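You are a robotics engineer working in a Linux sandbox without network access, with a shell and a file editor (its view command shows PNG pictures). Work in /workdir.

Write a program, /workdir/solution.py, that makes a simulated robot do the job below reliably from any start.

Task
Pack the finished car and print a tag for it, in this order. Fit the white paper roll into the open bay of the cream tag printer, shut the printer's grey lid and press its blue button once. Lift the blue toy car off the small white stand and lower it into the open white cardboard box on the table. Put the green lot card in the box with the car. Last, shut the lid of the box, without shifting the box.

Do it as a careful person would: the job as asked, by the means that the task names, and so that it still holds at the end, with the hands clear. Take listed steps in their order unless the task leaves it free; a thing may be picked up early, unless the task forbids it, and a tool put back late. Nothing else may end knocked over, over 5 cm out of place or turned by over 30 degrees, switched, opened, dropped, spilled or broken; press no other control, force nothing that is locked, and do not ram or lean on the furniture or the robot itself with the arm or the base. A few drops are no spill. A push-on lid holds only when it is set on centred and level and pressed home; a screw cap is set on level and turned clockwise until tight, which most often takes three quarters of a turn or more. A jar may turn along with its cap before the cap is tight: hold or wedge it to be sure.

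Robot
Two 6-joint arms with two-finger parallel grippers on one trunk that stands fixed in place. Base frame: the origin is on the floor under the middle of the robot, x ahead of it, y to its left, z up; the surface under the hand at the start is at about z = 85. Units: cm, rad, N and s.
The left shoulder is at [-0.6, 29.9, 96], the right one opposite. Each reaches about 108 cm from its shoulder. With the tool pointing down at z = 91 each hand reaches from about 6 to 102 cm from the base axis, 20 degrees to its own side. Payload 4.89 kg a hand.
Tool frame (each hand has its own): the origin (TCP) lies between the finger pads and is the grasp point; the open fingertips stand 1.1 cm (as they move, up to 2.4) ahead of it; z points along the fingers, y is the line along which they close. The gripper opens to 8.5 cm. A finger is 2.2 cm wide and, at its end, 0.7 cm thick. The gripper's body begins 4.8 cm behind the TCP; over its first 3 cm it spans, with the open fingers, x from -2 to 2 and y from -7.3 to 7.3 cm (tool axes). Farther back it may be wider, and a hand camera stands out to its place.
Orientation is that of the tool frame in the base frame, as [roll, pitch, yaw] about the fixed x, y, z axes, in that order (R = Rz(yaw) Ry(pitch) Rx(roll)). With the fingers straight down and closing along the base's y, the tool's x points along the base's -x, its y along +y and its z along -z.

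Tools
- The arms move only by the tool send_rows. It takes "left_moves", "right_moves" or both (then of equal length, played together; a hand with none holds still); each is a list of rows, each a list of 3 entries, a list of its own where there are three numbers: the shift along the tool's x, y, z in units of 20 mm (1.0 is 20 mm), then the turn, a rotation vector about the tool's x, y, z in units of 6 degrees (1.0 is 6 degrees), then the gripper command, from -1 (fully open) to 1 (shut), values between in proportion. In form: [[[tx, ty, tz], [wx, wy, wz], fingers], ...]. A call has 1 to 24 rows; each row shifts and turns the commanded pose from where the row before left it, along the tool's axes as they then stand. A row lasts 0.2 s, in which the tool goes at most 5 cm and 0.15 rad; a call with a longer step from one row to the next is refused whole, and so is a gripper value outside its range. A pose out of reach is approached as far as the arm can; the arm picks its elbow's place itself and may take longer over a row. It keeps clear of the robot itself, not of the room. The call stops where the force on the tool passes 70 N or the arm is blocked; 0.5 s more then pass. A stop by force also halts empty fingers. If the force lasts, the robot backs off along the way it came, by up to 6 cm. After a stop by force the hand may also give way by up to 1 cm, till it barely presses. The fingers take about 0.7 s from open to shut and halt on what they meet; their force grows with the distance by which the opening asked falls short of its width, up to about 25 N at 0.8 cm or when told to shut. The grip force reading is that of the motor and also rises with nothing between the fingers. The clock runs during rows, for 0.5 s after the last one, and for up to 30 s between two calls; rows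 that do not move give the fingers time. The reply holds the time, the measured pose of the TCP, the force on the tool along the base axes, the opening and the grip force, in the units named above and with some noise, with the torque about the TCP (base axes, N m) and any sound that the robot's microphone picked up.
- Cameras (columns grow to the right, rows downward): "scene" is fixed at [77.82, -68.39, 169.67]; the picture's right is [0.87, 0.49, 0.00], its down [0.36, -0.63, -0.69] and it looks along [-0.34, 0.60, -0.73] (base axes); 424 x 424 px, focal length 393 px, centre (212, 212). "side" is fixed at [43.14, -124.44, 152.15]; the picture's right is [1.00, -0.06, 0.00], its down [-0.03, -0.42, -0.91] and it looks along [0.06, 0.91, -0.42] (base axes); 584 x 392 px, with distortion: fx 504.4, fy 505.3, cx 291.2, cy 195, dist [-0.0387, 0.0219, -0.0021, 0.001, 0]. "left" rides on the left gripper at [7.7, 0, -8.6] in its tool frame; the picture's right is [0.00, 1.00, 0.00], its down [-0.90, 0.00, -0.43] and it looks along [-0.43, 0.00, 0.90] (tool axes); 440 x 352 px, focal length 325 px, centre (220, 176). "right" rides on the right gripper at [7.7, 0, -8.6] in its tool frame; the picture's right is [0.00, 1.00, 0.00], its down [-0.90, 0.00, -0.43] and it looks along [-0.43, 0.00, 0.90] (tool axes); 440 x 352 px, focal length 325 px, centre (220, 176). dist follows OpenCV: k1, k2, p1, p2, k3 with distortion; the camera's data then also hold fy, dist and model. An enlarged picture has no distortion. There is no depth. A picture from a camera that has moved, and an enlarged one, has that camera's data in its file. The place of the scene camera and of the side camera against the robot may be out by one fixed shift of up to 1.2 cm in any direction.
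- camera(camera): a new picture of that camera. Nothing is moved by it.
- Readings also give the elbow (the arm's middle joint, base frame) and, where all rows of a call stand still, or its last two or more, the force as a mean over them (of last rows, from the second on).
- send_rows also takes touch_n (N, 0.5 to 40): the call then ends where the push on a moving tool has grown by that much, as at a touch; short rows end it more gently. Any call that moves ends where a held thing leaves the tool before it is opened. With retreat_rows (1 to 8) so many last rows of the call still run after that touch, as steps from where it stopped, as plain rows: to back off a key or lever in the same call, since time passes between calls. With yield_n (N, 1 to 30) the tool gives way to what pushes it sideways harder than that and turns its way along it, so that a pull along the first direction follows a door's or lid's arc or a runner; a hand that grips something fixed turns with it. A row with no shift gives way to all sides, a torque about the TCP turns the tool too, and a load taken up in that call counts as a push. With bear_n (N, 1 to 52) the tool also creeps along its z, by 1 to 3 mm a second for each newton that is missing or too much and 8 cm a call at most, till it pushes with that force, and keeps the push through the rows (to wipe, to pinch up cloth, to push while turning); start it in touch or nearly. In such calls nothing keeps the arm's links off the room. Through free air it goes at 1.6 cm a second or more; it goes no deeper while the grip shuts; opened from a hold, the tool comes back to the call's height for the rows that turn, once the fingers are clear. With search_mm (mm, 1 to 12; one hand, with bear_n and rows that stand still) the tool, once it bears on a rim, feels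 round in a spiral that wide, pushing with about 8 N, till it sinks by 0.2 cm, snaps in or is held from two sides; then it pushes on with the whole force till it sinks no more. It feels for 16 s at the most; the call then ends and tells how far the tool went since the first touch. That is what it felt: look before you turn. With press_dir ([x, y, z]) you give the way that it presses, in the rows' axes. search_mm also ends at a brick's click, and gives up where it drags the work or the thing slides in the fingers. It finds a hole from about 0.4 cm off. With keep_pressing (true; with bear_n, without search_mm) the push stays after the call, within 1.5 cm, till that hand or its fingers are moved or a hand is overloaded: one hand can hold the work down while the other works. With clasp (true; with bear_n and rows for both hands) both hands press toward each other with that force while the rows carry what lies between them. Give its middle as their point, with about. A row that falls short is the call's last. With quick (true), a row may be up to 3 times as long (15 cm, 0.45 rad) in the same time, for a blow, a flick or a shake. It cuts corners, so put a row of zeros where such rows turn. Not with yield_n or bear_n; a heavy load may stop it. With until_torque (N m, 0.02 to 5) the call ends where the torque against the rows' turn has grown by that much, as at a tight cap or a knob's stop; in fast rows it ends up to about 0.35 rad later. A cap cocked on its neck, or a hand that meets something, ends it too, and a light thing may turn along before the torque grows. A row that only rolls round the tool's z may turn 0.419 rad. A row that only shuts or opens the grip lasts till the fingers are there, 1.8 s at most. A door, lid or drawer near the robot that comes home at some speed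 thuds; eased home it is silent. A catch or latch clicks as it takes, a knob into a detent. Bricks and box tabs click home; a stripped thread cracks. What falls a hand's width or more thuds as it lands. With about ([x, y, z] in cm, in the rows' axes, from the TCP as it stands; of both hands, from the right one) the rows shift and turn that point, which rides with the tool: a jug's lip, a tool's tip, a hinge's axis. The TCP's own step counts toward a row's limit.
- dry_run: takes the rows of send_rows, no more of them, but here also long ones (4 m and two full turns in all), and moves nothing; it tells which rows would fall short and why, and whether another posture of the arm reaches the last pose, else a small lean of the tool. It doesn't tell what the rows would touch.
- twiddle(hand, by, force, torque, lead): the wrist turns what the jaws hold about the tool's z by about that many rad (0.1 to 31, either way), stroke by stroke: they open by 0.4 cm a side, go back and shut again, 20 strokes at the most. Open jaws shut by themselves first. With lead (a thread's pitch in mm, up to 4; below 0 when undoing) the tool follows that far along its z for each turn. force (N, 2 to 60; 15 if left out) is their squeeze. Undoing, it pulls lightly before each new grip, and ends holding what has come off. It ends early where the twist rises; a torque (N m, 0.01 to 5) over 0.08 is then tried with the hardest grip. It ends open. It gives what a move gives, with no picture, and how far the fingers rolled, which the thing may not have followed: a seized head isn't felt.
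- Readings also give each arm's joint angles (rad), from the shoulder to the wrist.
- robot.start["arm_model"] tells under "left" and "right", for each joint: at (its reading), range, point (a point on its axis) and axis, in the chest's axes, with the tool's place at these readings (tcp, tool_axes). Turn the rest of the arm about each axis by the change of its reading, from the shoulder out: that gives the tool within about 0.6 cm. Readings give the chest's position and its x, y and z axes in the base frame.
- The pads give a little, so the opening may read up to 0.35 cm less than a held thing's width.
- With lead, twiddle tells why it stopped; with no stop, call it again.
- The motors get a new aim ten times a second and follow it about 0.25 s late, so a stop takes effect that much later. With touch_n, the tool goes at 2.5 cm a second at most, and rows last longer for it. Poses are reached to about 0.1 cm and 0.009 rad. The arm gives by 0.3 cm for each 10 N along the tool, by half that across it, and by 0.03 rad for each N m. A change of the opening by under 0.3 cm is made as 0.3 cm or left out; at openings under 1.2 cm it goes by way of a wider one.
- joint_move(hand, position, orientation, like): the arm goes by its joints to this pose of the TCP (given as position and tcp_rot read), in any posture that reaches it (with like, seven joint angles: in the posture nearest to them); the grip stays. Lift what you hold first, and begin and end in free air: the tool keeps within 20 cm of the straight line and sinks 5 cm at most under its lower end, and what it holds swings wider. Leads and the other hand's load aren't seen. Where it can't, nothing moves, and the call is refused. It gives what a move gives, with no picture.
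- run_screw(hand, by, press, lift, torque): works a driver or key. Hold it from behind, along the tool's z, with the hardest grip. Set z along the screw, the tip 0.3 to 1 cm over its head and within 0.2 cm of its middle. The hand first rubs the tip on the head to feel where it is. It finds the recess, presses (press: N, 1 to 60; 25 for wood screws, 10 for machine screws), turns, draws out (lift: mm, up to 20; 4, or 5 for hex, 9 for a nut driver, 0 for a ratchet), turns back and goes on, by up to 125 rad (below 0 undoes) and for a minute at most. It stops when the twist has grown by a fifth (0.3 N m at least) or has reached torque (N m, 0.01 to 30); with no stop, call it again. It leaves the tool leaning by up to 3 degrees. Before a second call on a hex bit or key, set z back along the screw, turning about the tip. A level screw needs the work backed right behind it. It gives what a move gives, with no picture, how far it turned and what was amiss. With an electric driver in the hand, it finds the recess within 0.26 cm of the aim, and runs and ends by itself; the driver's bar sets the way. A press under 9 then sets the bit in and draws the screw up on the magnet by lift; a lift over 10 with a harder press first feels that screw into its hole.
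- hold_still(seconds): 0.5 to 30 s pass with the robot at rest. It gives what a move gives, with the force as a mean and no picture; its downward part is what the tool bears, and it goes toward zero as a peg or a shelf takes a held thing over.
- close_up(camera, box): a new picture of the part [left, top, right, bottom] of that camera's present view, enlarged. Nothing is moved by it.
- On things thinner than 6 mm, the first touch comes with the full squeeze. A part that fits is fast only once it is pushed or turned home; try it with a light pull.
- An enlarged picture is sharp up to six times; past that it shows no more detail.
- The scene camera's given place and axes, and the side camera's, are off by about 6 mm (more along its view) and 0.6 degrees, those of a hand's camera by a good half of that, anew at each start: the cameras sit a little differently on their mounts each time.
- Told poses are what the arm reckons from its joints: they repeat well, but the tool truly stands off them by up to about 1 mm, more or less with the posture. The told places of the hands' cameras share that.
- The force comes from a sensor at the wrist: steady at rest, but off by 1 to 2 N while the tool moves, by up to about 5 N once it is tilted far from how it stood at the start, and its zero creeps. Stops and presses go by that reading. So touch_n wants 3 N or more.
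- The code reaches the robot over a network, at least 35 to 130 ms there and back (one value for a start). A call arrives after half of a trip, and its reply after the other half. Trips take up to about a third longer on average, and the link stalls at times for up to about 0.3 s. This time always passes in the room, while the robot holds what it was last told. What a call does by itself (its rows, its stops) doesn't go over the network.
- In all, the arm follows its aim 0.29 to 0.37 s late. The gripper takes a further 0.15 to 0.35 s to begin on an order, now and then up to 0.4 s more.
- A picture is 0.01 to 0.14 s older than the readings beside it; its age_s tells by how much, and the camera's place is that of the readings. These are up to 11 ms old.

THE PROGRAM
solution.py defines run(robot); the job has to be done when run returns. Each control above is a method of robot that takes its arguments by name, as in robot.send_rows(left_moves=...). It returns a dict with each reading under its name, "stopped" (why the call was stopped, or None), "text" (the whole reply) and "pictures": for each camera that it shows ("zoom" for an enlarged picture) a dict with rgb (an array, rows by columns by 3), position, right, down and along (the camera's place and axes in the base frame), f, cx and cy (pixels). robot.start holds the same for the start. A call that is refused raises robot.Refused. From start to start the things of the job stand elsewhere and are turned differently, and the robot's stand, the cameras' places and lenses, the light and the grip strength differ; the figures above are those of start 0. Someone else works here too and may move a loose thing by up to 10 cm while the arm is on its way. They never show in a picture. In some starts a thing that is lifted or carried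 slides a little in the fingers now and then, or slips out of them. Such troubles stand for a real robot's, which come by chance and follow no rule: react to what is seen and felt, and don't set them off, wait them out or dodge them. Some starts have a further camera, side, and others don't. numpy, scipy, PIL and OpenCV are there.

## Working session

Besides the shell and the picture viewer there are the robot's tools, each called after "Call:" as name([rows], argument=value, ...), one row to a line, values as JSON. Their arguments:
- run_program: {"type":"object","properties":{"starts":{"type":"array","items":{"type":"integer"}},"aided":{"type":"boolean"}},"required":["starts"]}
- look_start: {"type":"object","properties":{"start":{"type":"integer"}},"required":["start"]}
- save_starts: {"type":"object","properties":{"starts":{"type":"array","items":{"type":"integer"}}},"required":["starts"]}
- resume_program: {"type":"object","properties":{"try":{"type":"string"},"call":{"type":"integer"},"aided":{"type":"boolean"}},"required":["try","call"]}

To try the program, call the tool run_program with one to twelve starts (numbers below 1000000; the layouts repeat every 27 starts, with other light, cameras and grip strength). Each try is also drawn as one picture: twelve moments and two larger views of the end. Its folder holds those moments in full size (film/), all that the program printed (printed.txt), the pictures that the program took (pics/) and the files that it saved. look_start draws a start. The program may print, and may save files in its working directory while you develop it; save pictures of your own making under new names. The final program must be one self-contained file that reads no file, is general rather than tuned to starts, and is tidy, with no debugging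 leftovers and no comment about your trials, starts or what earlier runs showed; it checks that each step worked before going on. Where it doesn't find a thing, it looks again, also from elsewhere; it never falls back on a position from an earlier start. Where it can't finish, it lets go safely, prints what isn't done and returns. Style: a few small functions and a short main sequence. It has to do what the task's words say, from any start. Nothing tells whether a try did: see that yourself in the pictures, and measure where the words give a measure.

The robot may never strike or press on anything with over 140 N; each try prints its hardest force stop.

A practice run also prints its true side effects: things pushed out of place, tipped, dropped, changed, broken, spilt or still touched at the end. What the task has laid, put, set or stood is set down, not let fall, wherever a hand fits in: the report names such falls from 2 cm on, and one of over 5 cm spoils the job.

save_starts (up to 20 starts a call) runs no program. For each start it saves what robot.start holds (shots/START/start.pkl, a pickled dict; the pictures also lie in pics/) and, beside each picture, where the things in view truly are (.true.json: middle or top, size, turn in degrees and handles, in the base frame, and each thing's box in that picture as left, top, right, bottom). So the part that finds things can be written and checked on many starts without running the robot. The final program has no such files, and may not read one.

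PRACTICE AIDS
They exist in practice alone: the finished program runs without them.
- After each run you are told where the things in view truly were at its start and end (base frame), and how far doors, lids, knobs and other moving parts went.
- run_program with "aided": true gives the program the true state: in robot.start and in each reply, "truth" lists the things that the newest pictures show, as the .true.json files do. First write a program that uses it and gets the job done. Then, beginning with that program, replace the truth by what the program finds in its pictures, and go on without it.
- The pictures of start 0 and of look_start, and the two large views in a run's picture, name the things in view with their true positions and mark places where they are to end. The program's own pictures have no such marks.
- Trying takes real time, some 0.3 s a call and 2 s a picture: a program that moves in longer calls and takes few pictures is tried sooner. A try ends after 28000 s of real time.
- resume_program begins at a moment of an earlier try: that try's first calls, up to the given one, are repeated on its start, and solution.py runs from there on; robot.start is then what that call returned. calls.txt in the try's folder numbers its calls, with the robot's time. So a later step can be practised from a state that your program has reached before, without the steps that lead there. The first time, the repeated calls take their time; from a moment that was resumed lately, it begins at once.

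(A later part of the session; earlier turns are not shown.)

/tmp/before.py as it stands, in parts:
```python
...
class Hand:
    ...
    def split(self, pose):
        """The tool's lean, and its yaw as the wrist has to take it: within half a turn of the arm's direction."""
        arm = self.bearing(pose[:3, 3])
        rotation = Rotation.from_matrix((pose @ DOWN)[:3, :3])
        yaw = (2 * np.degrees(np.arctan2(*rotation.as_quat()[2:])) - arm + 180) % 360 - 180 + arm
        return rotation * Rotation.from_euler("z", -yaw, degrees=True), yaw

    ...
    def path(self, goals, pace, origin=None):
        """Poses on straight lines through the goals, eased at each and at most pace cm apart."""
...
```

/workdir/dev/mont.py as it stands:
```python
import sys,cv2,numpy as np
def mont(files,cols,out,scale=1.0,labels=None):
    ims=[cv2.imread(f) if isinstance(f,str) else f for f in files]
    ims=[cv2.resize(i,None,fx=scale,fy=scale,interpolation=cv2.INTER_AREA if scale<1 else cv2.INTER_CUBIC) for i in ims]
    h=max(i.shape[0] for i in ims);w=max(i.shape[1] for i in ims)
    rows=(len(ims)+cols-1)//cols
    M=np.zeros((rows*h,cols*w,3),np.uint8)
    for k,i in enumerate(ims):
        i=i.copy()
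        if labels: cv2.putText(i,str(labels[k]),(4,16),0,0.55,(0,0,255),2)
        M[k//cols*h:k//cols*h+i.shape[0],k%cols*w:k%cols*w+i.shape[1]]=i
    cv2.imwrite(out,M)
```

```bash
cd /workdir && sed -n 520,1002p solution.py
```

```text
    def reseat(self, outline, views):
        """Finds how the load has slid along the pads and pivoted on them."""
        pose, quality = fit(placed(self.load.seat, outline), self.pose, (0.4, 0, 0.5, 0, 4, 0), views)
        if quality < 0.25:
            raise Mishap(f"the {self.load.thing.name} can't be seen in the hand")
        self.load = self.load._replace(seat=inv(self.pose) @ pose @ self.load.seat)

    def park(self):
        self.travel(shift(42, 52 * self.sign, 122) @ DOWN)

    def withdraw(self):
        """Backs out of whatever the hand was doing, keeping its load."""
        if self.pose[2, 3] < 112:
            self.grip(0 if self.load else self.width + 0.8)
            self.follow(self.path([self.pose @ shift(z=-6)], 1.5))
        self.park()
        if not self.load:
            self.grip(OPEN)


def clearance(poses, blocks, points):
    """The least distance between the points and the blocks carried through the poses; negative inside one."""
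    least = np.inf
    for pose in poses:
        local = apply(inv(pose), points)[:, None]
        beyond = np.maximum(blocks[:, 0] - local, local - blocks[:, 1])
        least = min(least, (np.linalg.norm(np.maximum(beyond, 0), axis=2) + np.minimum(beyond.max(2), 0)).min(initial=np.inf))
    return least


def by_room(options, room, enough=2.5):
    """The options that leave any room: first, in their order, those with enough of it, then the roomier ones."""
    rooms = np.array([min(room(option), enough) for option in options])
    return [options[k] for k in np.argsort(-rooms, kind="stable") if rooms[k] > 0.2]


# Sets of spots (x, y toward the hand's own side, pitch) at which a hand looks to survey the table.
OUTLOOKS = (((48, 16, 5), (46, 38, 5), (72, 28, 12)), ((44, 2, 10), (42, 26, 0), (62, 32, 8)),
            ((40, 12, 0), (44, 32, 5), (68, 14, 25)), ((46, -8, 22), (58, 22, 5), (50, 44, 15)))


class Bench:
    """The two hands and what they know of the things on the table."""

    def __init__(self, robot):
        self.hands = self.left, self.right = Hand(robot, "left"), Hand(robot, "right")
        self.left.other, self.right.other = self.right, self.left
        self.roll, self.printer = Thing("roll", ROLL, LYING_ROLL), Thing("printer", PRINTER)
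        self.car, self.card, self.box = Thing("car", CAR), Thing("card", CARD), Thing("box", open_box(100))
        self.loose = [self.roll, self.printer, self.car, self.card, self.box, Thing("card's rest", CARD_REST), Thing("screwdriver", DRIVER)]
        self.outlooks, self.lid, self.pressed = cycle(OUTLOOKS), 100.0, False

    def holds(self, thing):
        return any(hand.load and hand.load.thing is thing for hand in self.hands)

    def survey(self):
        """Looks over the table, from other places each time, for all that has no known place."""
        views, outlook = [], next(self.outlooks)
        for hand in self.hands:
            for x, y, pitch in outlook:
                point = x, y * hand.sign, TABLE
                views.append(hand.look(point, 56, (0, hand.bearing(point)), pitch))
            hand.park()
        for thing in self.loose:
            if thing.pose is None and not self.holds(thing):
                thing.search(views)

    def locate(self, thing):
        for _ in OUTLOOKS:
            if thing.pose is None:
                self.survey()
        if thing.pose is None:
            raise Mishap(f"the {thing.name} is nowhere in sight")
        return thing.pose

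    def obstacles(self, but=None):
        """Points that fill the things which a hand may run into."""
        clouds = [apply(thing.pose, thing.shape.bulk) for thing in self.loose if thing is not but and thing.pose is not None]
        return np.vstack([np.empty((0, 3)), *clouds])

    def set_down(self, hand):
        """Sets a hand's load on a free spot at the front of the table."""
        blocks, points = hand.blocks(), self.obstacles()
        spots = [shift(40, y, TABLE + blocks[..., 2].max()) @ turn("z", -90 * hand.sign) @ DOWN for y in sorted(range(-21, 45, 3), key=abs)]
        spots = by_room(spots, lambda spot: clearance([shift(z=up) @ spot for up in range(0, 21, 5)], blocks, points), 6)
        spot = hand.choose(spots, lambda spot: [spot])
        hand.travel(shift(z=3) @ spot)
        hand.touch(shift(z=-1.5) @ spot, 3)
        hand.release(OPEN)
        hand.withdraw()

    def start_over(self, keep=None):
        """Backs the hands out and frees them of all but the thing to keep."""
        first, second = sorted(self.hands, key=lambda hand: (bool(hand.load), hand.pose[2, 3]))
        with suppress(Mishap):
            first.withdraw()
        second.withdraw()
        first.withdraw()
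        for hand in self.hands:
            if hand.load and hand.load.thing is not keep:
                self.set_down(hand)


def pick_from_above(bench, hand, thing, grips, width):
    """Comes down on a thing in stages, looking at it anew at each, and takes it by the roomiest grip."""
    def descent(grip):
        return [thing.pose @ grip @ shift(z=-back) for back in range(20, -1, -2)]

    points = bench.obstacles(thing)
    for _ in range(3):
        grip = hand.choose(by_room(grips, lambda grip: clearance(descent(grip), solids(OPEN), points)), lambda grip: descent(grip)[::5])
        hand.travel(descent(grip)[0])
        if thing.check(hand.see()) > 1.5:
            continue
        hand.move(descent(grip)[-1] @ shift(z=-5))
        if thing.check(hand.see()) > 1.5:
            continue
        hand.move(descent(grip)[-1], pace=0.5, touch_n=6)
        hand.take(thing, thing.pose, width)
        return hand.ease_off(points)
    raise Mishap(f"the {thing.name} doesn't stay put")


# The tool's pose, from the middle of the lying roll, as the right hand holds it by its end faces.
END_GRIP = DOWN @ shift(z=-2.8)


def pick_roll(bench):
    """The left hand takes the roll if it stands, the right if it lies; from too far off the other brings it nearer."""
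    roll, above = bench.roll, shift(z=20) @ bench.locate(bench.roll)
    if roll.shape is ROLL:
        yaws = sorted(range(-90, 100, 15), key=lambda yaw: abs(yaw - 45))
        hand, grips, width = bench.left, [turn("z", yaw) @ DOWN @ shift(z=0.5) for yaw in yaws], 5.7
    else:
        hand, grips, width = bench.right, [turn("z", yaw) @ END_GRIP for yaw in (0, 180)], 6.0
    if any(hand.reaches([above @ grip]) for grip in grips):
        return pick_from_above(bench, hand, roll, grips, width)
    pick_from_above(bench, hand.other, roll, grips, width)
    bench.set_down(hand.other)
    pick_roll(bench)


def hand_over(giver, taker, grasp, pose, width):
    """The taker closes in on the thing at that pose and grips it; the giver lets go and makes way."""
    taker.move(grasp @ shift(z=-4), pace=2)
    taker.move(grasp, pace=0.5, touch_n=6)
    taker.take(giver.load.thing, pose, width)
    giver.release(OPEN)
    giver.move(giver.pose @ shift(z=-8))
    giver.park()


def hand_over_roll(bench):
    """The left hand holds the roll out aslant, and the right takes it by its end faces."""
    left, right, points = bench.left, bench.right, bench.obstacles()
    giving, taking = turn("x", -45) @ turn("z", 90) @ DOWN @ shift(z=-2.5), turn("x", 45) @ END_GRIP
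    swept = [shift(z=up) @ pose @ shift(z=-back) for pose in (giving, taking) for up in (0, 5, 10) for back in (0, 8)]
    middles = [shift(x, y, z) for z in (98, 103, 108, 113) for y in (-28, -34, -22) for x in (48, 42, 54)]
    middles = by_room(middles, lambda middle: clearance(middle @ swept, solids(OPEN), points), 4)
    middle = left.choose(middles, lambda middle: [middle @ giving])
    left.travel(middle @ giving)
    right.travel(middle @ taking @ shift(z=-10))
    foot = circle(0, 0, -6, 2.9, 48)
    outline = np.concatenate([ROLL.outline, foot[apply(left.load.seat, foot[:, 0])[:, 0] > 0.5]])
    left.reseat(outline, [left.see(), right.see(with_load=True)])
    roll = left.pose @ left.load.seat
    grasp = shift(*apply(roll, (0, 0, -3))) @ turn("x", np.degrees(np.arctan2(roll[2, 2], roll[1, 2]))) @ END_GRIP
    hand_over(left, right, grasp, roll, 6.0)


def over_bay(bench, x, z, lean):
    """The hand's pose that holds the roll's middle x beyond the middle of the bay and z above its rim."""
    return bench.locate(bench.printer) @ shift(6.9 + x, 3.45, z - 0.65) @ turn("y", -lean) @ END_GRIP


def look_at_printer(bench):
    bench.right.travel(over_bay(bench, -4.5, 15, 6))
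    view = bench.right.see()
    bench.printer.check(view)
    return view


def load_roll(bench):
    hand = bench.right
    for neighbour in bench.box, bench.card:
        bench.locate(neighbour)
    look_at_printer(bench)
    hand.park()
    pick_roll(bench)
    if bench.left.load:
        hand_over_roll(bench)
    hand.move(raised(hand.pose, 100), pace=2.5)
    ahead = over_bay(bench, -6, 7, 15)
    low_way_is_free = clearance(hand.path([ahead], 3), hand.blocks(), bench.obstacles(bench.printer)) > 2
    hand.move(*[ahead] if low_way_is_free else hand.way(ahead), pace=3)
    hand.move(over_bay(bench, -1.2, 7, 10), over_bay(bench, -0.3, 4, 4), pace=2)
    if hand.touch(over_bay(bench, -0.3, -1.8, 4), 4) > 2.2:
        raise Mishap("the roll doesn't go into the bay")
    hand.move(hand.pose @ shift(z=-0.1))
    hand.release(6.8)
    hand.move(over_bay(bench, -0.5, 4, 6), over_bay(bench, -4, 15, 10))
    hand.grip(OPEN)


def printer_shows(bench, colour, patch):
    """The share of a patch on the printer that has this colour, seen from above."""
    view = look_at_printer(bench)
    return share(colour, apply(bench.printer.pose, patch), [view])


def roll_is_in(bench):
    return printer_shows(bench, pale, grid((6.1, 6.9, 7.7), np.linspace(1.25, 5.65, 9), -1.9)) > 0.9


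def lid_route(hinge, length, opening, tool):
    """Poses at which the shut fingers stay behind a lid's free edge as it swings shut."""
    route, side = [], np.sign(tool[:3, 0] @ hinge[:3, 1])
    for angle in np.linspace(opening, 0, int(opening / 4) + 2):
        edge = apply(hinge @ turn("x", -angle), (0, -length, 0.1))
        contact = edge + 1.8 * (hinge @ turn("x", -min(angle, 90)))[:3, 1]
        route.append(shift(*contact) @ tool @ shift(1.1 * side, 0, -2.4))
    return route


def shut_lid(hand, route, force):
    """Leads a lid round by the route and presses it home."""
    hand.grip(0)
    hand.travel(route[0] @ shift(z=-6))
    hand.move(route[0], pace=0.5, touch_n=force)
    if hand.follow(route[1:-3]) or hand.touch(shift(z=-1) @ route[-1], force) > 1.5:
        raise Mishap("something keeps the lid from shutting")
    hand.move(hand.pose @ shift(z=-5))
    hand.grip(OPEN)


def shut_printer(bench):
    printer = bench.locate(bench.printer)
    hinge = printer @ shift(12.3, 3.45, 0.2) @ turn("z", -90)
    shut_lid(bench.right, lid_route(hinge, 10.1, 92, turn("z", heading(printer)) @ turn("y", -25) @ DOWN), 5)


def printer_is_shut(bench):
    return printer_shows(bench, pale, grid((3.2, 5, 7), (-1.1, 3.45, 8), 0.2)) < 0.1


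def print_tag(bench):
    hand, button = bench.right, bench.locate(bench.printer) @ DOWN @ shift(z=-2.4)
    if bench.pressed:
        return
    hand.grip(0)
    hand.travel(button @ shift(z=-2))
    clicks = hand.clicks
    hand.touch(button @ shift(z=0.8), 6)
    hand.move(button @ shift(z=-4))
    bench.pressed = hand.clicks > clicks
    hand.grip(OPEN)


def tag_is_out(bench):
    return printer_shows(bench, pale, grid(span(-6, -3.5), span(1.5, 5.4), -6)) > 0.4


def look_into_box(bench, *asides):
    """Takes the box's place and its lid's angle from above; opposed views make up for the camera's aim."""
    box, poses = bench.box, []
    bench.right.park()
    for aside in asides:
        view = bench.left.look_down(apply(bench.locate(box), (0, -4.5, 0)), aside)
        box.check(view)
        poses.append(box.pose)
    if apart(poses[0], poses[-1]) > 1.5:
        raise Mishap("the box has moved")
    angles, change = np.arange(50, 153.0), inv(poses[0]) @ poses[-1]
    bench.lid = angles[np.argmax(support(BOX_LID, box.pose @ [turn("x", -angle) for angle in angles], [view]))]
    box.shape, box.pose = open_box(bench.lid), poses[0] @ shift(*change[:3, 3] / 2) @ turn("z", heading(change) / 2)
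    return view


# How a thing goes into the box: its pose at a station, the stations (y, z, lean) in the box's frame on its way in and on
# the hand's way out, the opening that lets it go, and the slants to the box from which the other hand can watch.
Passage = namedtuple("Passage", "seating way_in way_out opening slants")
CAR_PASSAGE = Passage(shift(x=1.85), [(-8, 20.5, 10), (-7.1, 8, 10), (-6.9, 6.5, 10), (-6.9, 1.5, 10), (-6.3, -0.5, 3), (-6.3, -3.1, 3)],
                      [(-6.6, 1.5, 3), (-8.4, 2.5, 10), (-8, 20.5, 10)], 6.4, (35, 145))
CARD_PASSAGE = Passage(turn("x", 90) @ shift(y=3.8), [(-7, 9, 20), (-3, 2, 24), (-0.9, -2.5, 24), (-0.7, -4.5, 24), (-0.6, -7.1, 18)],
                       [(-1.7, -4, 24), (-5, 2, 24), (-7, 9, 20)], 1.2, (55, 125, 235, 305))


def box_routes(bench, hand, passage):
    """The hand's poses at the stations of a passage, with its load facing either way."""
    routes = [[bench.box.pose @ shift(0, y, z) @ turn("x", lean) @ turn("z", facing) @ passage.seating @ inv(hand.load.seat)
               for y, z, lean in passage.way_in + passage.way_out] for facing in (0, 180)]
    return sorted(routes, key=lambda route: hand.twist(route[0]))


def lower_into_box(bench, hand, passage):
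    """Lowers a hand's load into the box and lets it go, while the other hand watches from the side."""
    watcher, box, bottom = hand.other, bench.box.pose, len(passage.way_in) - 1
    bearings = sorted(hand.sign * np.arange(45, 151, 15),
                      key=lambda bearing: -np.cos(np.radians(bearing - heading(box) - passage.slants)).max())
    hand.travel(hand.choose(box_routes(bench, hand, passage))[0])
    watcher.look(apply(box, (0, -4, 4)), 44, bearings, 50)
    hand.reseat(hand.load.thing.shape.outline, [hand.see(), watcher.see(with_load=True)])
    route = hand.choose(box_routes(bench, hand, passage))
    for station in route[:2]:
        hand.move(station, pace=2)
        if apart(box, bench.box.sight(watcher.see())) > 1.3:
            raise Mishap("the box has moved")
    hand.move(*route[2:bottom], pace=0.5, touch_n=5)
    if hand.touch(route[bottom], 3) > 2.5:
        raise Mishap(f"the {hand.load.thing.name} doesn't go into the box")
    hand.release(passage.opening)
    hand.move(*route[bottom + 1:], pace=2)
    hand.grip(OPEN)


def pack_car(bench):
    hand = bench.left
    bench.locate(bench.car)
    look_into_box(bench, -90, 90)
    pick_from_above(bench, hand, bench.car, [shift(-0.6, 0, 0.5) @ turn("z", yaw) @ DOWN for yaw in (0, 180)], 5.65)
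    hand.move(raised(hand.pose, 116), pace=2.5)
    lower_into_box(bench, hand, CAR_PASSAGE)


def car_is_in(bench):
    view, box = look_into_box(bench, 0), bench.box.pose
    car, quality = find(CAR, [view], apply(box, (0, -5.6, 0)), 5)
    return quality > CAR.least and car[2, 3] < 92.8 and abs(car[:3, 0] @ box[:3, 0]) > 0.97


# The card's pose in the frame of the tool that pinches the middle of a long edge.
PINCHED = shift(z=4.75) @ turn("x", -90)


def pinch(hand, card, side, along, slope, rise, opening):
    """Pinches the card's long edge on that side by its faces, sloping down to a point a little above it."""
    pads = card.pose @ side @ shift(along, 1.9, rise) @ turn("x", slope - 90) @ DOWN @ shift(z=-2.4)
    grasp = pads @ turn("z", 90 + 90 * hand.sign)
    hand.grip(opening)
    hand.travel(grasp @ shift(z=-6))
    if card.check(hand.see()) > 1:
        card.pose = None
        raise Mishap("the card has moved")
    hand.move(grasp, pace=0.5, touch_n=6)
    hand.take(card, pads @ PINCHED @ shift(x=along), 0)
    hand.move(shift(z=10) @ hand.pose, pace=2)


def pick_card(bench):
    """The right hand pinches the card where it stands out over its rest; a fallen one is fetched from the table."""
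    hand, card, middle = bench.right, bench.card, bench.locate(bench.card)[:3, 3]
    if middle[2] < TABLE + 5:
        return fetch_flat_card(bench, bench.left if middle[1] > 0 else bench.right)
    card.check(hand.look(middle, 33, (60, 30, 90), 30), hand.look(middle, 33, (0, 30, -30), 5))
    if card.pose[2, 3] < TABLE + 5:
        raise Mishap("the card has fallen")
    pinch(hand, card, turn("z", 180 * (card.pose[0, 1] < 0)), 0, 18, 1.3, 4)


def table_edge(hand):
    """How far ahead the table begins, from the lines of the metal strip along its front."""
    strip = np.concatenate([line((x, 15 * hand.sign, TABLE), (x, 35 * hand.sign, TABLE)) for x in (0, 1.8, 2.8, 4.3)])
    view, xs = hand.look_down((32, 25 * hand.sign, TABLE)), np.arange(21, 38, 0.1)
    scores = support(strip, np.array([shift(x) for x in xs]), [view], 0.15)
    if scores.max() < 0.2:
        raise Mishap("the table's edge can't be seen")
    return xs[scores.argmax()]


def drag_route(bench, hand, edge):
    """The fingertips' way with the flat card, to where its end stands out over the edge and the wrist has room."""
    def room(route):
        poses, wrist = hand.path(route, 5, route[0]), shift(edge, route[-1][1, 3] - 18 * hand.sign, TABLE)
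        return min(clearance(poses, solids(5.5), points), clearance([wrist], np.array([[(-9, -10, 12), (6, 10, 26)]]), points),
                   clearance(poses @ inv(route[0]) @ start, np.array([[(-5.4, -2.8, 0), (5.4, 2.8, 0)]]), points))

    card, points, (x, y, z) = bench.card.pose, bench.obstacles(bench.card), bench.card.pose[:3, 3]
    start, front = card @ turn("z", 180 * (card[0, 0] < 0)), min(x, edge + 6)
    spots = sorted(np.arange(19, 35, 5) * hand.sign, key=lambda spot: abs(spot - y))
    ways = [[start, *(shift(u - x, v - y) @ start for u, v in (bend, (front, spot))), shift(edge + 2, spot, z) @ turn("z", -12 * hand.sign)]
            for spot in spots for bend in ((x, y), (x, spot), (front, y))]
    presses = [shift(x=along) @ turn("z", yaw) @ DOWN @ shift(z=-1.9) for along, yaw in ((4.5, 0), (2, -90), (2, 90), (0, 0))]
    return hand.choose(by_room([[stop @ press for stop in way] for press in presses for way in ways], room, 1.2))


def slide_card(bench, hand, edge):
    """Drags the card there stroke by stroke, as it lags behind the fingertips."""
    card = bench.card
    card.shape, card.pose = FLAT_CARD, shift(*card.pose[:2, 3], TABLE + 0.1) @ turn("z", heading(card.pose))
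    for _ in range(16):
        card.check(hand.look_down(card.pose[:3, 3]))
        route = drag_route(bench, hand, edge)
        if abs((route[-1] - route[0])[0, 3]) < 0.7 and apart(route[0], route[-1]) < 1.8 and route[0][:3, 0] @ route[-1][:3, 0] > 0.99:
            return
        hand.grip(5.5)
        hand.travel(shift(z=3) @ route[0])
        hand.touch(shift(z=-1) @ route[0], 3)
        hand.follow(hand.path([shift(z=hand.pose[2, 3] - stop[2, 3]) @ stop for stop in route[1:]], 1.2)[:16], bear_n=8)
        card.pose = shift(*(hand.pose - route[0])[:2, 3]) @ card.pose
        hand.follow(hand.path([shift(z=4) @ hand.pose], 2))
    raise Mishap("the card doesn't follow the fingers")


def fetch_flat_card(bench, hand):
    """Slides the card out over the table's front edge and pinches it there, reaching outward along the edge."""
    card, edge = bench.card, table_edge(hand)
    slide_card(bench, hand, edge)
    side = turn("z", 180 * (card.pose[1, 1] * hand.sign > 0))
    border = card.pose @ side @ shift(y=3.8)
    pinch(hand, card, side, (edge - 2.8 - border[0, 3]) / border[0, 0], 14, 1.7, 6)


def hand_over_card(bench):
    """The right hand holds the card out level, and the left pinches its other long edge."""
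    left, right = bench.left, bench.right
    right.travel(shift(45, -18, 124) @ turn("z", -135) @ turn("x", -90) @ DOWN)
    grasp = right.pose @ right.load.seat @ turn("x", 180) @ inv(PINCHED)
    left.travel(grasp @ shift(z=-9))
    hand_over(right, left, grasp, grasp @ PINCHED, 0)


def pack_card(bench):
    """Stands the card in the gap between the car and the wall that bears the hinge."""
    left, right = bench.hands
    look_into_box(bench, 90, -90)
    left.park()
    if not bench.holds(bench.card):
        pick_card(bench)
    if right.load and not any(map(right.reaches, box_routes(bench, right, CARD_PASSAGE))):
        hand_over_card(bench)
    lower_into_box(bench, left if left.load else right, CARD_PASSAGE)


def card_is_in(bench):
    view = look_into_box(bench, 0)
    return share(green, apply(bench.box.pose, grid(span(-9, 9), np.arange(-10.8, 0, 0.4), 0)), [view]) > 0.015


def shut_box(bench):
    hand, box, points = bench.left, bench.locate(bench.box), bench.obstacles(bench.box)
    routes = [lid_route(box, 11.15, bench.lid + 10, turn("z", heading(box) + yaw) @ DOWN) for yaw in (90, 270)]
    routes = by_room(sorted(routes, key=lambda route: hand.twist(route[0])), lambda route: clearance(route[::3], solids(0), points))
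    shut_lid(hand, hand.choose(routes), 4)


def box_is_shut(bench):
    top = apply(bench.box.pose, grid(span(-9, 9), span(-10.5, -0.5), 0))
    view = bench.left.look_down(top.mean(0))
    return share(pale, top, [view]) > 0.85 and share(blue, top, [view]) < 0.01


def attempt(robot, bench, act, worked, cargo):
    """Does a step till a look shows that it worked; before each new try the hands back off."""
    for again in range(8):
        try:
            if again:
                bench.start_over(keep=bench.card)
                if cargo and not bench.holds(cargo) and cargo.pose is None and worked(bench):
                    return True
            act(bench)
            if worked(bench):
                return True
        except (Mishap, robot.Refused) as trouble:
            print("Trouble:", trouble)
    return False


def run(robot):
    bench = Bench(robot)
    steps = [("fit the roll into the printer", load_roll, roll_is_in, bench.roll),
             ("shut the printer's lid", shut_printer, printer_is_shut, None),
             ("print the tag", print_tag, tag_is_out, None),
             ("lower the car into the box", pack_car, car_is_in, bench.car),
             ("put the card in the box", pack_card, card_is_in, bench.card),
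             ("shut the box", shut_box, box_is_shut, None)]
    while steps and attempt(robot, bench, *steps[0][1:]):
        cargo = steps.pop(0)[-1]
        bench.loose = [thing for thing in bench.loose if thing is not cargo]
    try:
        bench.start_over()
    except (Mishap, robot.Refused) as trouble:
        print("Trouble:", trouble)
    print("Not done: " + "; ".join(step[0] for step in steps) if steps else "All done.")
```

```bash
cd /workdir && head -c 1500 runs/051_start1025/calls.txt; echo; ls runs/051_start1025/pics | wc -l; ls runs/051_start1025/pics | sed -n 1,300p | grep png | tr '\n' ' '; cat dev/rl.py; cat dev/ends.py; cat dev/tail.py; cat dev/build.sh
```

```text
1 0.1 s camera
2 0.2 s camera
3 0.4 s dry_run
4 2.9 s send_rows
5 2.9 s camera
6 3.0 s dry_run
7 5.9 s send_rows
8 5.9 s camera
9 6.0 s dry_run
10 8.9 s send_rows
11 8.9 s camera
12 12.6 s send_rows
13 12.7 s dry_run
14 15.1 s send_rows
15 15.2 s camera
16 15.2 s dry_run
17 18.1 s send_rows
18 18.1 s camera
19 18.2 s dry_run
20 21.2 s send_rows
21 21.2 s camera
22 24.9 s send_rows
23 30.1 s dry_run
24 34.8 s send_rows
25 34.8 s camera
26 34.9 s dry_run
27 37.9 s send_rows
28 38.0 s camera
29 38.0 s dry_run
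30 40.5 s send_rows
31 40.6 s camera
32 43.9 s send_rows
33 43.9 s dry_run
34 48.6 s send_rows
35 48.6 s camera
36 48.7 s dry_run
37 51.8 s send_rows
38 51.8 s camera
39 51.9 s dry_run
40 54.1 s send_rows
41 54.2 s camera
42 57.5 s send_rows
43 59.9 s dry_run
44 64.0 s send_rows
45 64.0 s camera
46 64.1 s dry_run
47 66.7 s send_rows
48 66.8 s camera
49 66.9 s dry_run
50 69.5 s send_rows
51 69.6 s camera
52 73.7 s send_rows
53 73.7 s dry_run
54 77.8 s send_rows
55 77.9 s camera
56 77.9 s dry_run
57 80.6 s send_rows
58 80.7 s camera
59 80.7 s dry_run
60 83.4 s send_rows
61 83.4 s camera
62 87.5 s send_rows
63 92.8 s send_rows
64 92.8 s camera
65 97.4 s send_rows
66 97.4 s dry_run
67 97.8 s dry_run
68 103.3 s send_rows
69 105.0 s send_rows
70 105.0 s camera
71 106.9 s send_rows
72 107.0 s camera
73 110.9 s send_rows
74 113.0 s send_rows
75 114.4 s send_rows
76 115.5 s dry_run
77 120.9 s send_rows
78 124.0 s send_rows
79 127.3 s send_rows
80 127.3 s camera
81 127.4 s camera
82 
294
000_left.png 000_right.png 000_scene.png 000_side.png 001_left.png 002_right.png 005_left.png 009_left.png 012_left.png 017_right.png 021_right.png 024_right.png 030_left.png 034_left.png 037_left.png 042_right.png 046_right.png 049_right.png 055_left.png 058_left.png 062_left.png 067_right.png 070_right.png 074_right.png 078_right.png 085_left.png 087_left.png 097_left.png 099_right.png 120_right.png 131_right.png 139_right.png 145_left.png 150_left.png 153_left.png 156_left.png 172_left.png 175_left.png 178_left.png 181_left.png 186_right.png 189_right.png 192_right.png 197_left.png 200_left.png 203_left.png 208_right.png 211_right.png 214_right.png 218_left.png 222_left.png 225_left.png 229_right.png 232_right.png 235_right.png 240_left.png 243_left.png 246_left.png 251_right.png 254_right.png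 257_right.png 269_left.png 272_left.png 275_left.png 278_left.png 282_right.png 286_right.png 289_right.png 293_left.png 296_left.png 299_left.png 304_right.png 307_right.png 310_right.png 314_left.png 317_left.png 320_left.png 325_right.png 328_right.png 331_right.png 335_left.png 338_left.png 342_left.png 346_right.png 349_right.png 352_right.png 364_left.png 367_left.png 370_left.png 373_left.png 378_right.png 381_right.png 384_right.png 388_left.png 391_left.png 394_left.png 398_right.png 402_right.png 405_right.png 409_left.png 412_left.png 415_left.png 419_right.png 422_right.png 426_right.png 430_left.png 433_left.png 436_left.png 440_right.png 443_right.png 446_right.png 458_left.png 461_left.png 464_left.png 467_left.png 472_right.png 475_right.png 478_right.png 482_left.png 485_left.png 488_left.png 492_right.png 495_right.png 499_right.png 505_left.png 509_left.png 513_left.png 516_left.png 519_left.png 530_right.png 531_left.png 532_right.png 535_right.png 537_right.png 549_left.png 554_left.png 559_left.png 564_right.png 567_right.png 571_right.png 584_left.png 585_right.png 586_left.png 589_left.png 591_left.png 601_left.png 615_left.png # loader of the views of a run (dev/tail.py format)
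import pickle,glob,sys
for f in sorted(glob.glob('/workdir/src/[a-e]_*.py')): exec(open(f).read())
sys.path.insert(0,'/workdir/dev')
from mont import mont
np.set_printoptions(precision=2,suppress=True,linewidth=170)
def views(run):
    out={}
    for p in pickle.load(open(f'/workdir/runs/{run}/pics.pkl','rb')):
        if 'pose' not in p: continue
        v=View(p['pic'],p['pose']); v.hidden=np.unpackbits(p['hidden'])[:v.hidden.size].reshape(v.hidden.shape).astype(bool); v.rec=p; v.truth=p['truth']; out[p['call']]=v
    return out
def tp(t,z=None,dy=0): return shift(*t["centre"][:2], t["centre"][2] if z is None else z) @ turn("z", t.get("yaw", 0) + dy)
def true_box(v): return tp(v.truth['toy box'],93.7)@shift(0,5.6,0)
def err(T,P):
    D=inv(T)@P; return np.array([*D[:3,3],heading(D)])
def draw(v,items=(),s=2,gamma=0.8,crop=None):
    im=cv2.resize((np.clip(v.rgb*0.85,0,1)**gamma*255).astype(np.uint8)[...,::-1],None,fx=s,fy=s,interpolation=cv2.INTER_CUBIC)
    allp=[]
    for (o,T),col in zip(items,[(0,0,255),(0,160,0),(255,0,255),(255,0,0)]*3):
        for u in v.pixels(apply(T,o[:,0] if o.ndim==3 else o)):
            if abs(u).max()<5000: cv2.circle(im,tuple(int(x) for x in np.round((u+0.5)*s-0.5)),1,col,-1); allp.append((u+.5)*s)
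    if crop:
        c=np.mean(allp,0).astype(int); x=int(np.clip(c[0]-crop//2,0,im.shape[1]-crop)); y=int(np.clip(c[1]-crop//2,0,im.shape[0]-crop)); im=im[y:y+crop,x:x+crop]
    return im
import sys,glob,json,cv2
sys.path.insert(0,'/workdir/dev')
from mont import mont
ims,labs=[],[]
for d in sorted(glob.glob(f'/workdir/runs/{sys.argv[1]}_start*')):
    R=[f for f in sorted(glob.glob(d+'/pics/*_right.json')) if json.load(open(f))['position'][0]>70 and json.load(open(f))['position'][2]<125]
    L=sorted(glob.glob(d+'/pics/*_left.png'))
    for f in (R[-1].replace('.json','.png'),L[-2],sorted(glob.glob(d+'/film/*.png'))[-1]):
        ims.append(cv2.resize(cv2.imread(f),(240,200),interpolation=cv2.INTER_AREA)); labs.append(d.split('start')[-1])
mont(ims,6,'/workdir/view/m1.png',1,labs)


# ---- development logging (not part of the final program) ----
import pickle as _pickle, traceback as _traceback, builtins as _builtins, sys as _sys, time as _time
np.set_printoptions(precision=2, suppress=True, linewidth=170)
_TRUTH, _PICS, _STATE, _HANDS = {}, [], {"calls": 0, "t": 0}, {}
_LOG = open("log.txt", "w")


def _p(*args):
    _builtins.print(f"[{_STATE['calls']}]", *args, file=_LOG, flush=True)


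def print(*args):
    _p("PRINT", *args); _builtins.print(_STATE["calls"], " ".join(map(str, args))[:110])


def _true_pose(name):
    T = _TRUTH
    tp = lambda t, z=None, dy=0: shift(*t["centre"][:2], t["centre"][2] if z is None else z) @ turn("z", t.get("yaw", 0) + dy)
    try:
        if name == "roll": return shift(*T["tag roll"]["centre"]) @ shift(z=3)
        if name == "lying": return tp(T["tag roll"])
        if name == "printer": return shift(*T["print button"]["centre"][:2], 93.9)
        if name == "car": return tp(T["toy car"], None, 90) @ shift(1.87, 0, 2.7)
        if name == "card": return tp(T["lot card"])
        if name == "box": return tp(T["toy box"], 93.7) @ shift(0, 5.6, 0)
        if name == "screwdriver": return shift(*T["cordless screwdriver"]["centre"][:2], 105)
    except KeyError:
        return None


def _name(shape):
    for n, S in ("roll", ROLL), ("lying", LYING_ROLL), ("printer", PRINTER), ("car", CAR), ("card", CARD), ("card", FLAT_CARD), ("card", CARD_REST), ("screwdriver", DRIVER):
        if shape is S: return n
    return "box"


def _log(tag, shape, pose, quality):
    n = _name(shape); P = _true_pose(n)
    if pose is None: return _p(f"{tag} {n}: none")
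    e = "" if P is None else f"err {(inv(P) @ pose)[:3, 3]} {(heading(inv(P) @ pose) + shape.period / 2) % max(shape.period, 1e-6) - shape.period / 2:.1f}"
    _p(f"{tag} {n} q {quality:.2f} at {pose[:3, 3]} {heading(pose):.0f} {e}")


_find, _fit, _share, _sight, _reseat, _touch, _see, _attempt, _by_room = find, fit, share, Thing.sight, Hand.reseat, Hand.touch, Hand.see, attempt, by_room
_NAMES = {"roll": "tag roll", "car": "toy car", "card": "lot card"}
_MIDDLE = {"roll": (0, 0, -3), "car": (-1.87, 0, -2.7), "card": (0, 0, 0)}


def find(shape, views, *a, **k):
    r = _find(shape, views, *a, **k)
    if _sys._getframe(1).f_code.co_name != "sight": _log("find", shape, *r)
    else: _STATE["found"] = r[1]
    return r


def fit(*a):
    r = _fit(*a)
    if _sys._getframe(1).f_code.co_name != "find": _STATE["fit"] = r[1]
    return r


def share(colour, points, views):
    r = _share(colour, points, views)
    if np.ndim(r) == 0: _p("share", colour.__name__, round(float(r), 3))
    return r


def by_room(options, room, enough=2.5):
    r = _by_room(options, room, enough)
    _p("room", len(r), "of", len(options), round(room(r[0]), 2) if r else None)
    return r


def _s(self, *views):
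    _STATE["found"] = 0
    try:
        pose = _sight(self, *views)
    except Mishap:
        _p("lost", self.name, _STATE["fit"], _STATE["found"]); raise
    _log(_sys._getframe(1).f_code.co_name + f" (other {_STATE['found']:.2f})", self.shape, pose, _STATE["fit"])
    return pose


def _r(self, outline, views):
    before = self.load.seat
    try:
        _reseat(self, outline, views)
    finally:
        D = self.load.seat @ inv(before); n = self.load.thing.name
        mid = apply(self.pose @ self.load.seat, _MIDDLE[n]); true = _TRUTH.get(_NAMES[n], {})
        _p(f"reseat {n} q {_STATE['fit']:.2f} by {D[:3, 3]} pivot {np.degrees(np.arctan2(D[0, 2], D[0, 0])):.1f} middle err {(mid - true.get('centre', mid)) @ self.pose[:3, :3]} tilt {np.degrees(np.arccos(abs((self.pose @ self.load.seat)[2, 2]))):.0f} true {true.get('tilt')}")


def _t(self, goal, force):
    r = _touch(self, goal, force); _p("touch short", round(r, 2)); return r


def _v(self, *a, **k):
    v = _see(self, *a, **k)
    _PICS[-1].update(pose=v.pose, hidden=np.packbits(v.hidden), hand_pose=self.pose, seat=self.load and self.load.seat, other=(self.other.pose, self.other.width, self.other.load and self.other.load.seat))
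    return v


_lib = look_into_box


def look_into_box(bench, *a):
    v = _lib(bench, *a); _log(f"BOXMEAN{len(a)} lid {bench.lid} true {_TRUTH.get('box lid', {}).get('now')}", bench.box.shape, bench.box.pose, 0); return v


def attempt(robot, bench, act, *a):
    _p("==", act.__name__, "t", _STATE["t"], "cpu", round(_time.process_time(), 1)); _HANDS.update(left=bench.left, right=bench.right)
    return _attempt(robot, bench, act, *a)


Thing.sight, Hand.reseat, Hand.touch, Hand.see = _s, _r, _t, _v


class _Spy:
    def __init__(self, robot):
        self.robot, self.start, self.Refused, self.shown, self.seats = robot, robot.start, robot.Refused, {}, {}
        self.take(robot.start, "start")

    def take(self, reply, what):
        truth = reply.get("truth") or []
        _STATE["t"] = reply.get("t", _STATE["t"])
        held = {_NAMES[h.load.thing.name]: h for h in _HANDS.values() if h.load}
        for t in truth if isinstance(truth, list) else truth["things"]:
            if t.get("centre", t.get("top"))[1] > 70: continue
            _TRUTH[t["name"]] = t
            if t["name"] in ("car roof", "parts tray") or any(w in t["name"] for w in ("wheel", "screw ", " screw", "cord")) and "driver" not in t["name"]: continue
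            if t["name"] in held:
                s = held[t["name"]].side
                if s + "_position" in reply:
                    local = (np.array(t["centre"]) - reply[s + "_position"]) @ Rotation.from_euler("xyz", reply[s + "_tcp_rot"]).as_matrix()
                    old = self.seats.get((t["name"], s))
                    if old is None or abs(local - old).max() > 0.2:
                        self.seats[t["name"], s] = local
                        _p(f"t={reply.get('t')} SEAT {t['name']} {s} {local} z {t['centre'][2]} tilt {t.get('tilt')} w {reply[s + '_gripper_width']}", "" if old is None else "SLID")
                continue
            for s in ("left", "right"): self.seats.pop((t["name"], s), None)
            key = [*t.get("centre", t.get("top")), t.get("tilt", 0) / 10, t.get("now", 0) / 6 if "lid" in t["name"] else 0]
            old = self.shown.setdefault(t["name"], key)
            if max(abs(a - b) for a, b in zip(key, old)) > (0.05 if t["name"] == "toy box" else 0.25):
                self.shown[t["name"]] = key
                _p(f"t={reply.get('t')} TRUTH {t['name']} {key[:3]} by {np.linalg.norm(np.subtract(key[:3], old[:3])):.1f} yaw {t.get('yaw')} tilt {t.get('tilt')} now {t.get('now')}")
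        text = reply.get("text", "")
        heard = [l for l in text.split("\n") if l.startswith("heard")]
        if reply.get("stopped") or heard:
            _p(f"t={reply.get('t')} {what} stopped={(reply.get('stopped') or '').replace('the force on the tool changed by as much as was asked', 'TOUCH').split('; the commanded')[0][:170]} {heard} w={reply.get('left_gripper_width')},{reply.get('right_gripper_width')}")
        if what == "dry_run" and "every row is in reach" not in text: _p("DRY", text.replace("\n", " | ")[:300])
        if what == "send_rows" and "short" in text: _p("SHORT", [l for l in text.split("\n") if "short" in l])
        for name, pic in (reply.get("pictures") or {}).items():
            _PICS.append(dict(call=_STATE["calls"], hand=name, pic=pic, truth=dict(_TRUTH)))
        return reply

    def __getattr__(self, name):
        def call(**args):
            _STATE["calls"] += 1
            return self.take(getattr(self.robot, name)(**args), name)
        return call


_run = run


def run(robot):
    try:
        _run(_Spy(robot))
    except Exception:
        _p(_traceback.format_exc()[-900:]); _builtins.print('EXC', _STATE['calls'], _traceback.format_exc().strip().split('\n')[-1][:160])
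    _p("end t", _STATE["t"])
    _pickle.dump(_PICS, open("pics.pkl", "wb"))


def _resumed(robot):
    pics = {s: robot.camera(camera=s)["pictures"][s] for s in ("left", "right")}
    robot.start = dict(robot.start, pictures=pics)
    return Bench(robot)
#!/bin/bash
# usage: build.sh [final]
cd /workdir
if [ "$1" = final ]; then cat src/*.py > solution.py; else cat src/*.py dev/tail.py > solution.py; fi
python3 -m py_compile solution.py && wc -l solution.py
```

```bash
cd /workdir && cat > dev/seq.py <<'E'
import sys,glob,json,cv2
sys.path.insert(0,'/workdir/dev')
from mont import mont
d='/workdir/runs/'+sys.argv[1]; lo,hi=int(sys.argv[2]),int(sys.argv[3]); cols=int(sys.argv[4]) if len(sys.argv)>4 else 6
ims,labs=[],[]
for f in sorted(glob.glob(d+'/pics/*.png')):
    n=int(f.split('/')[-1][:3])
    if lo<=n<=hi:
        ims.append(cv2.resize(cv2.imread(f),(1440//cols,1152//cols),interpolation=cv2.INTER_AREA)); labs.append(f.split('/')[-1][:5])
mont(ims,cols,'/workdir/view/m1.png',1,labs)
E
python3 dev/seq.py 051_start1025 150 260 && cp view/m1.png view/a.png; python3 dev/seq.py 051_start1025 455 540 && cp view/m1.png view/b.png
```

```text
(no output)
```

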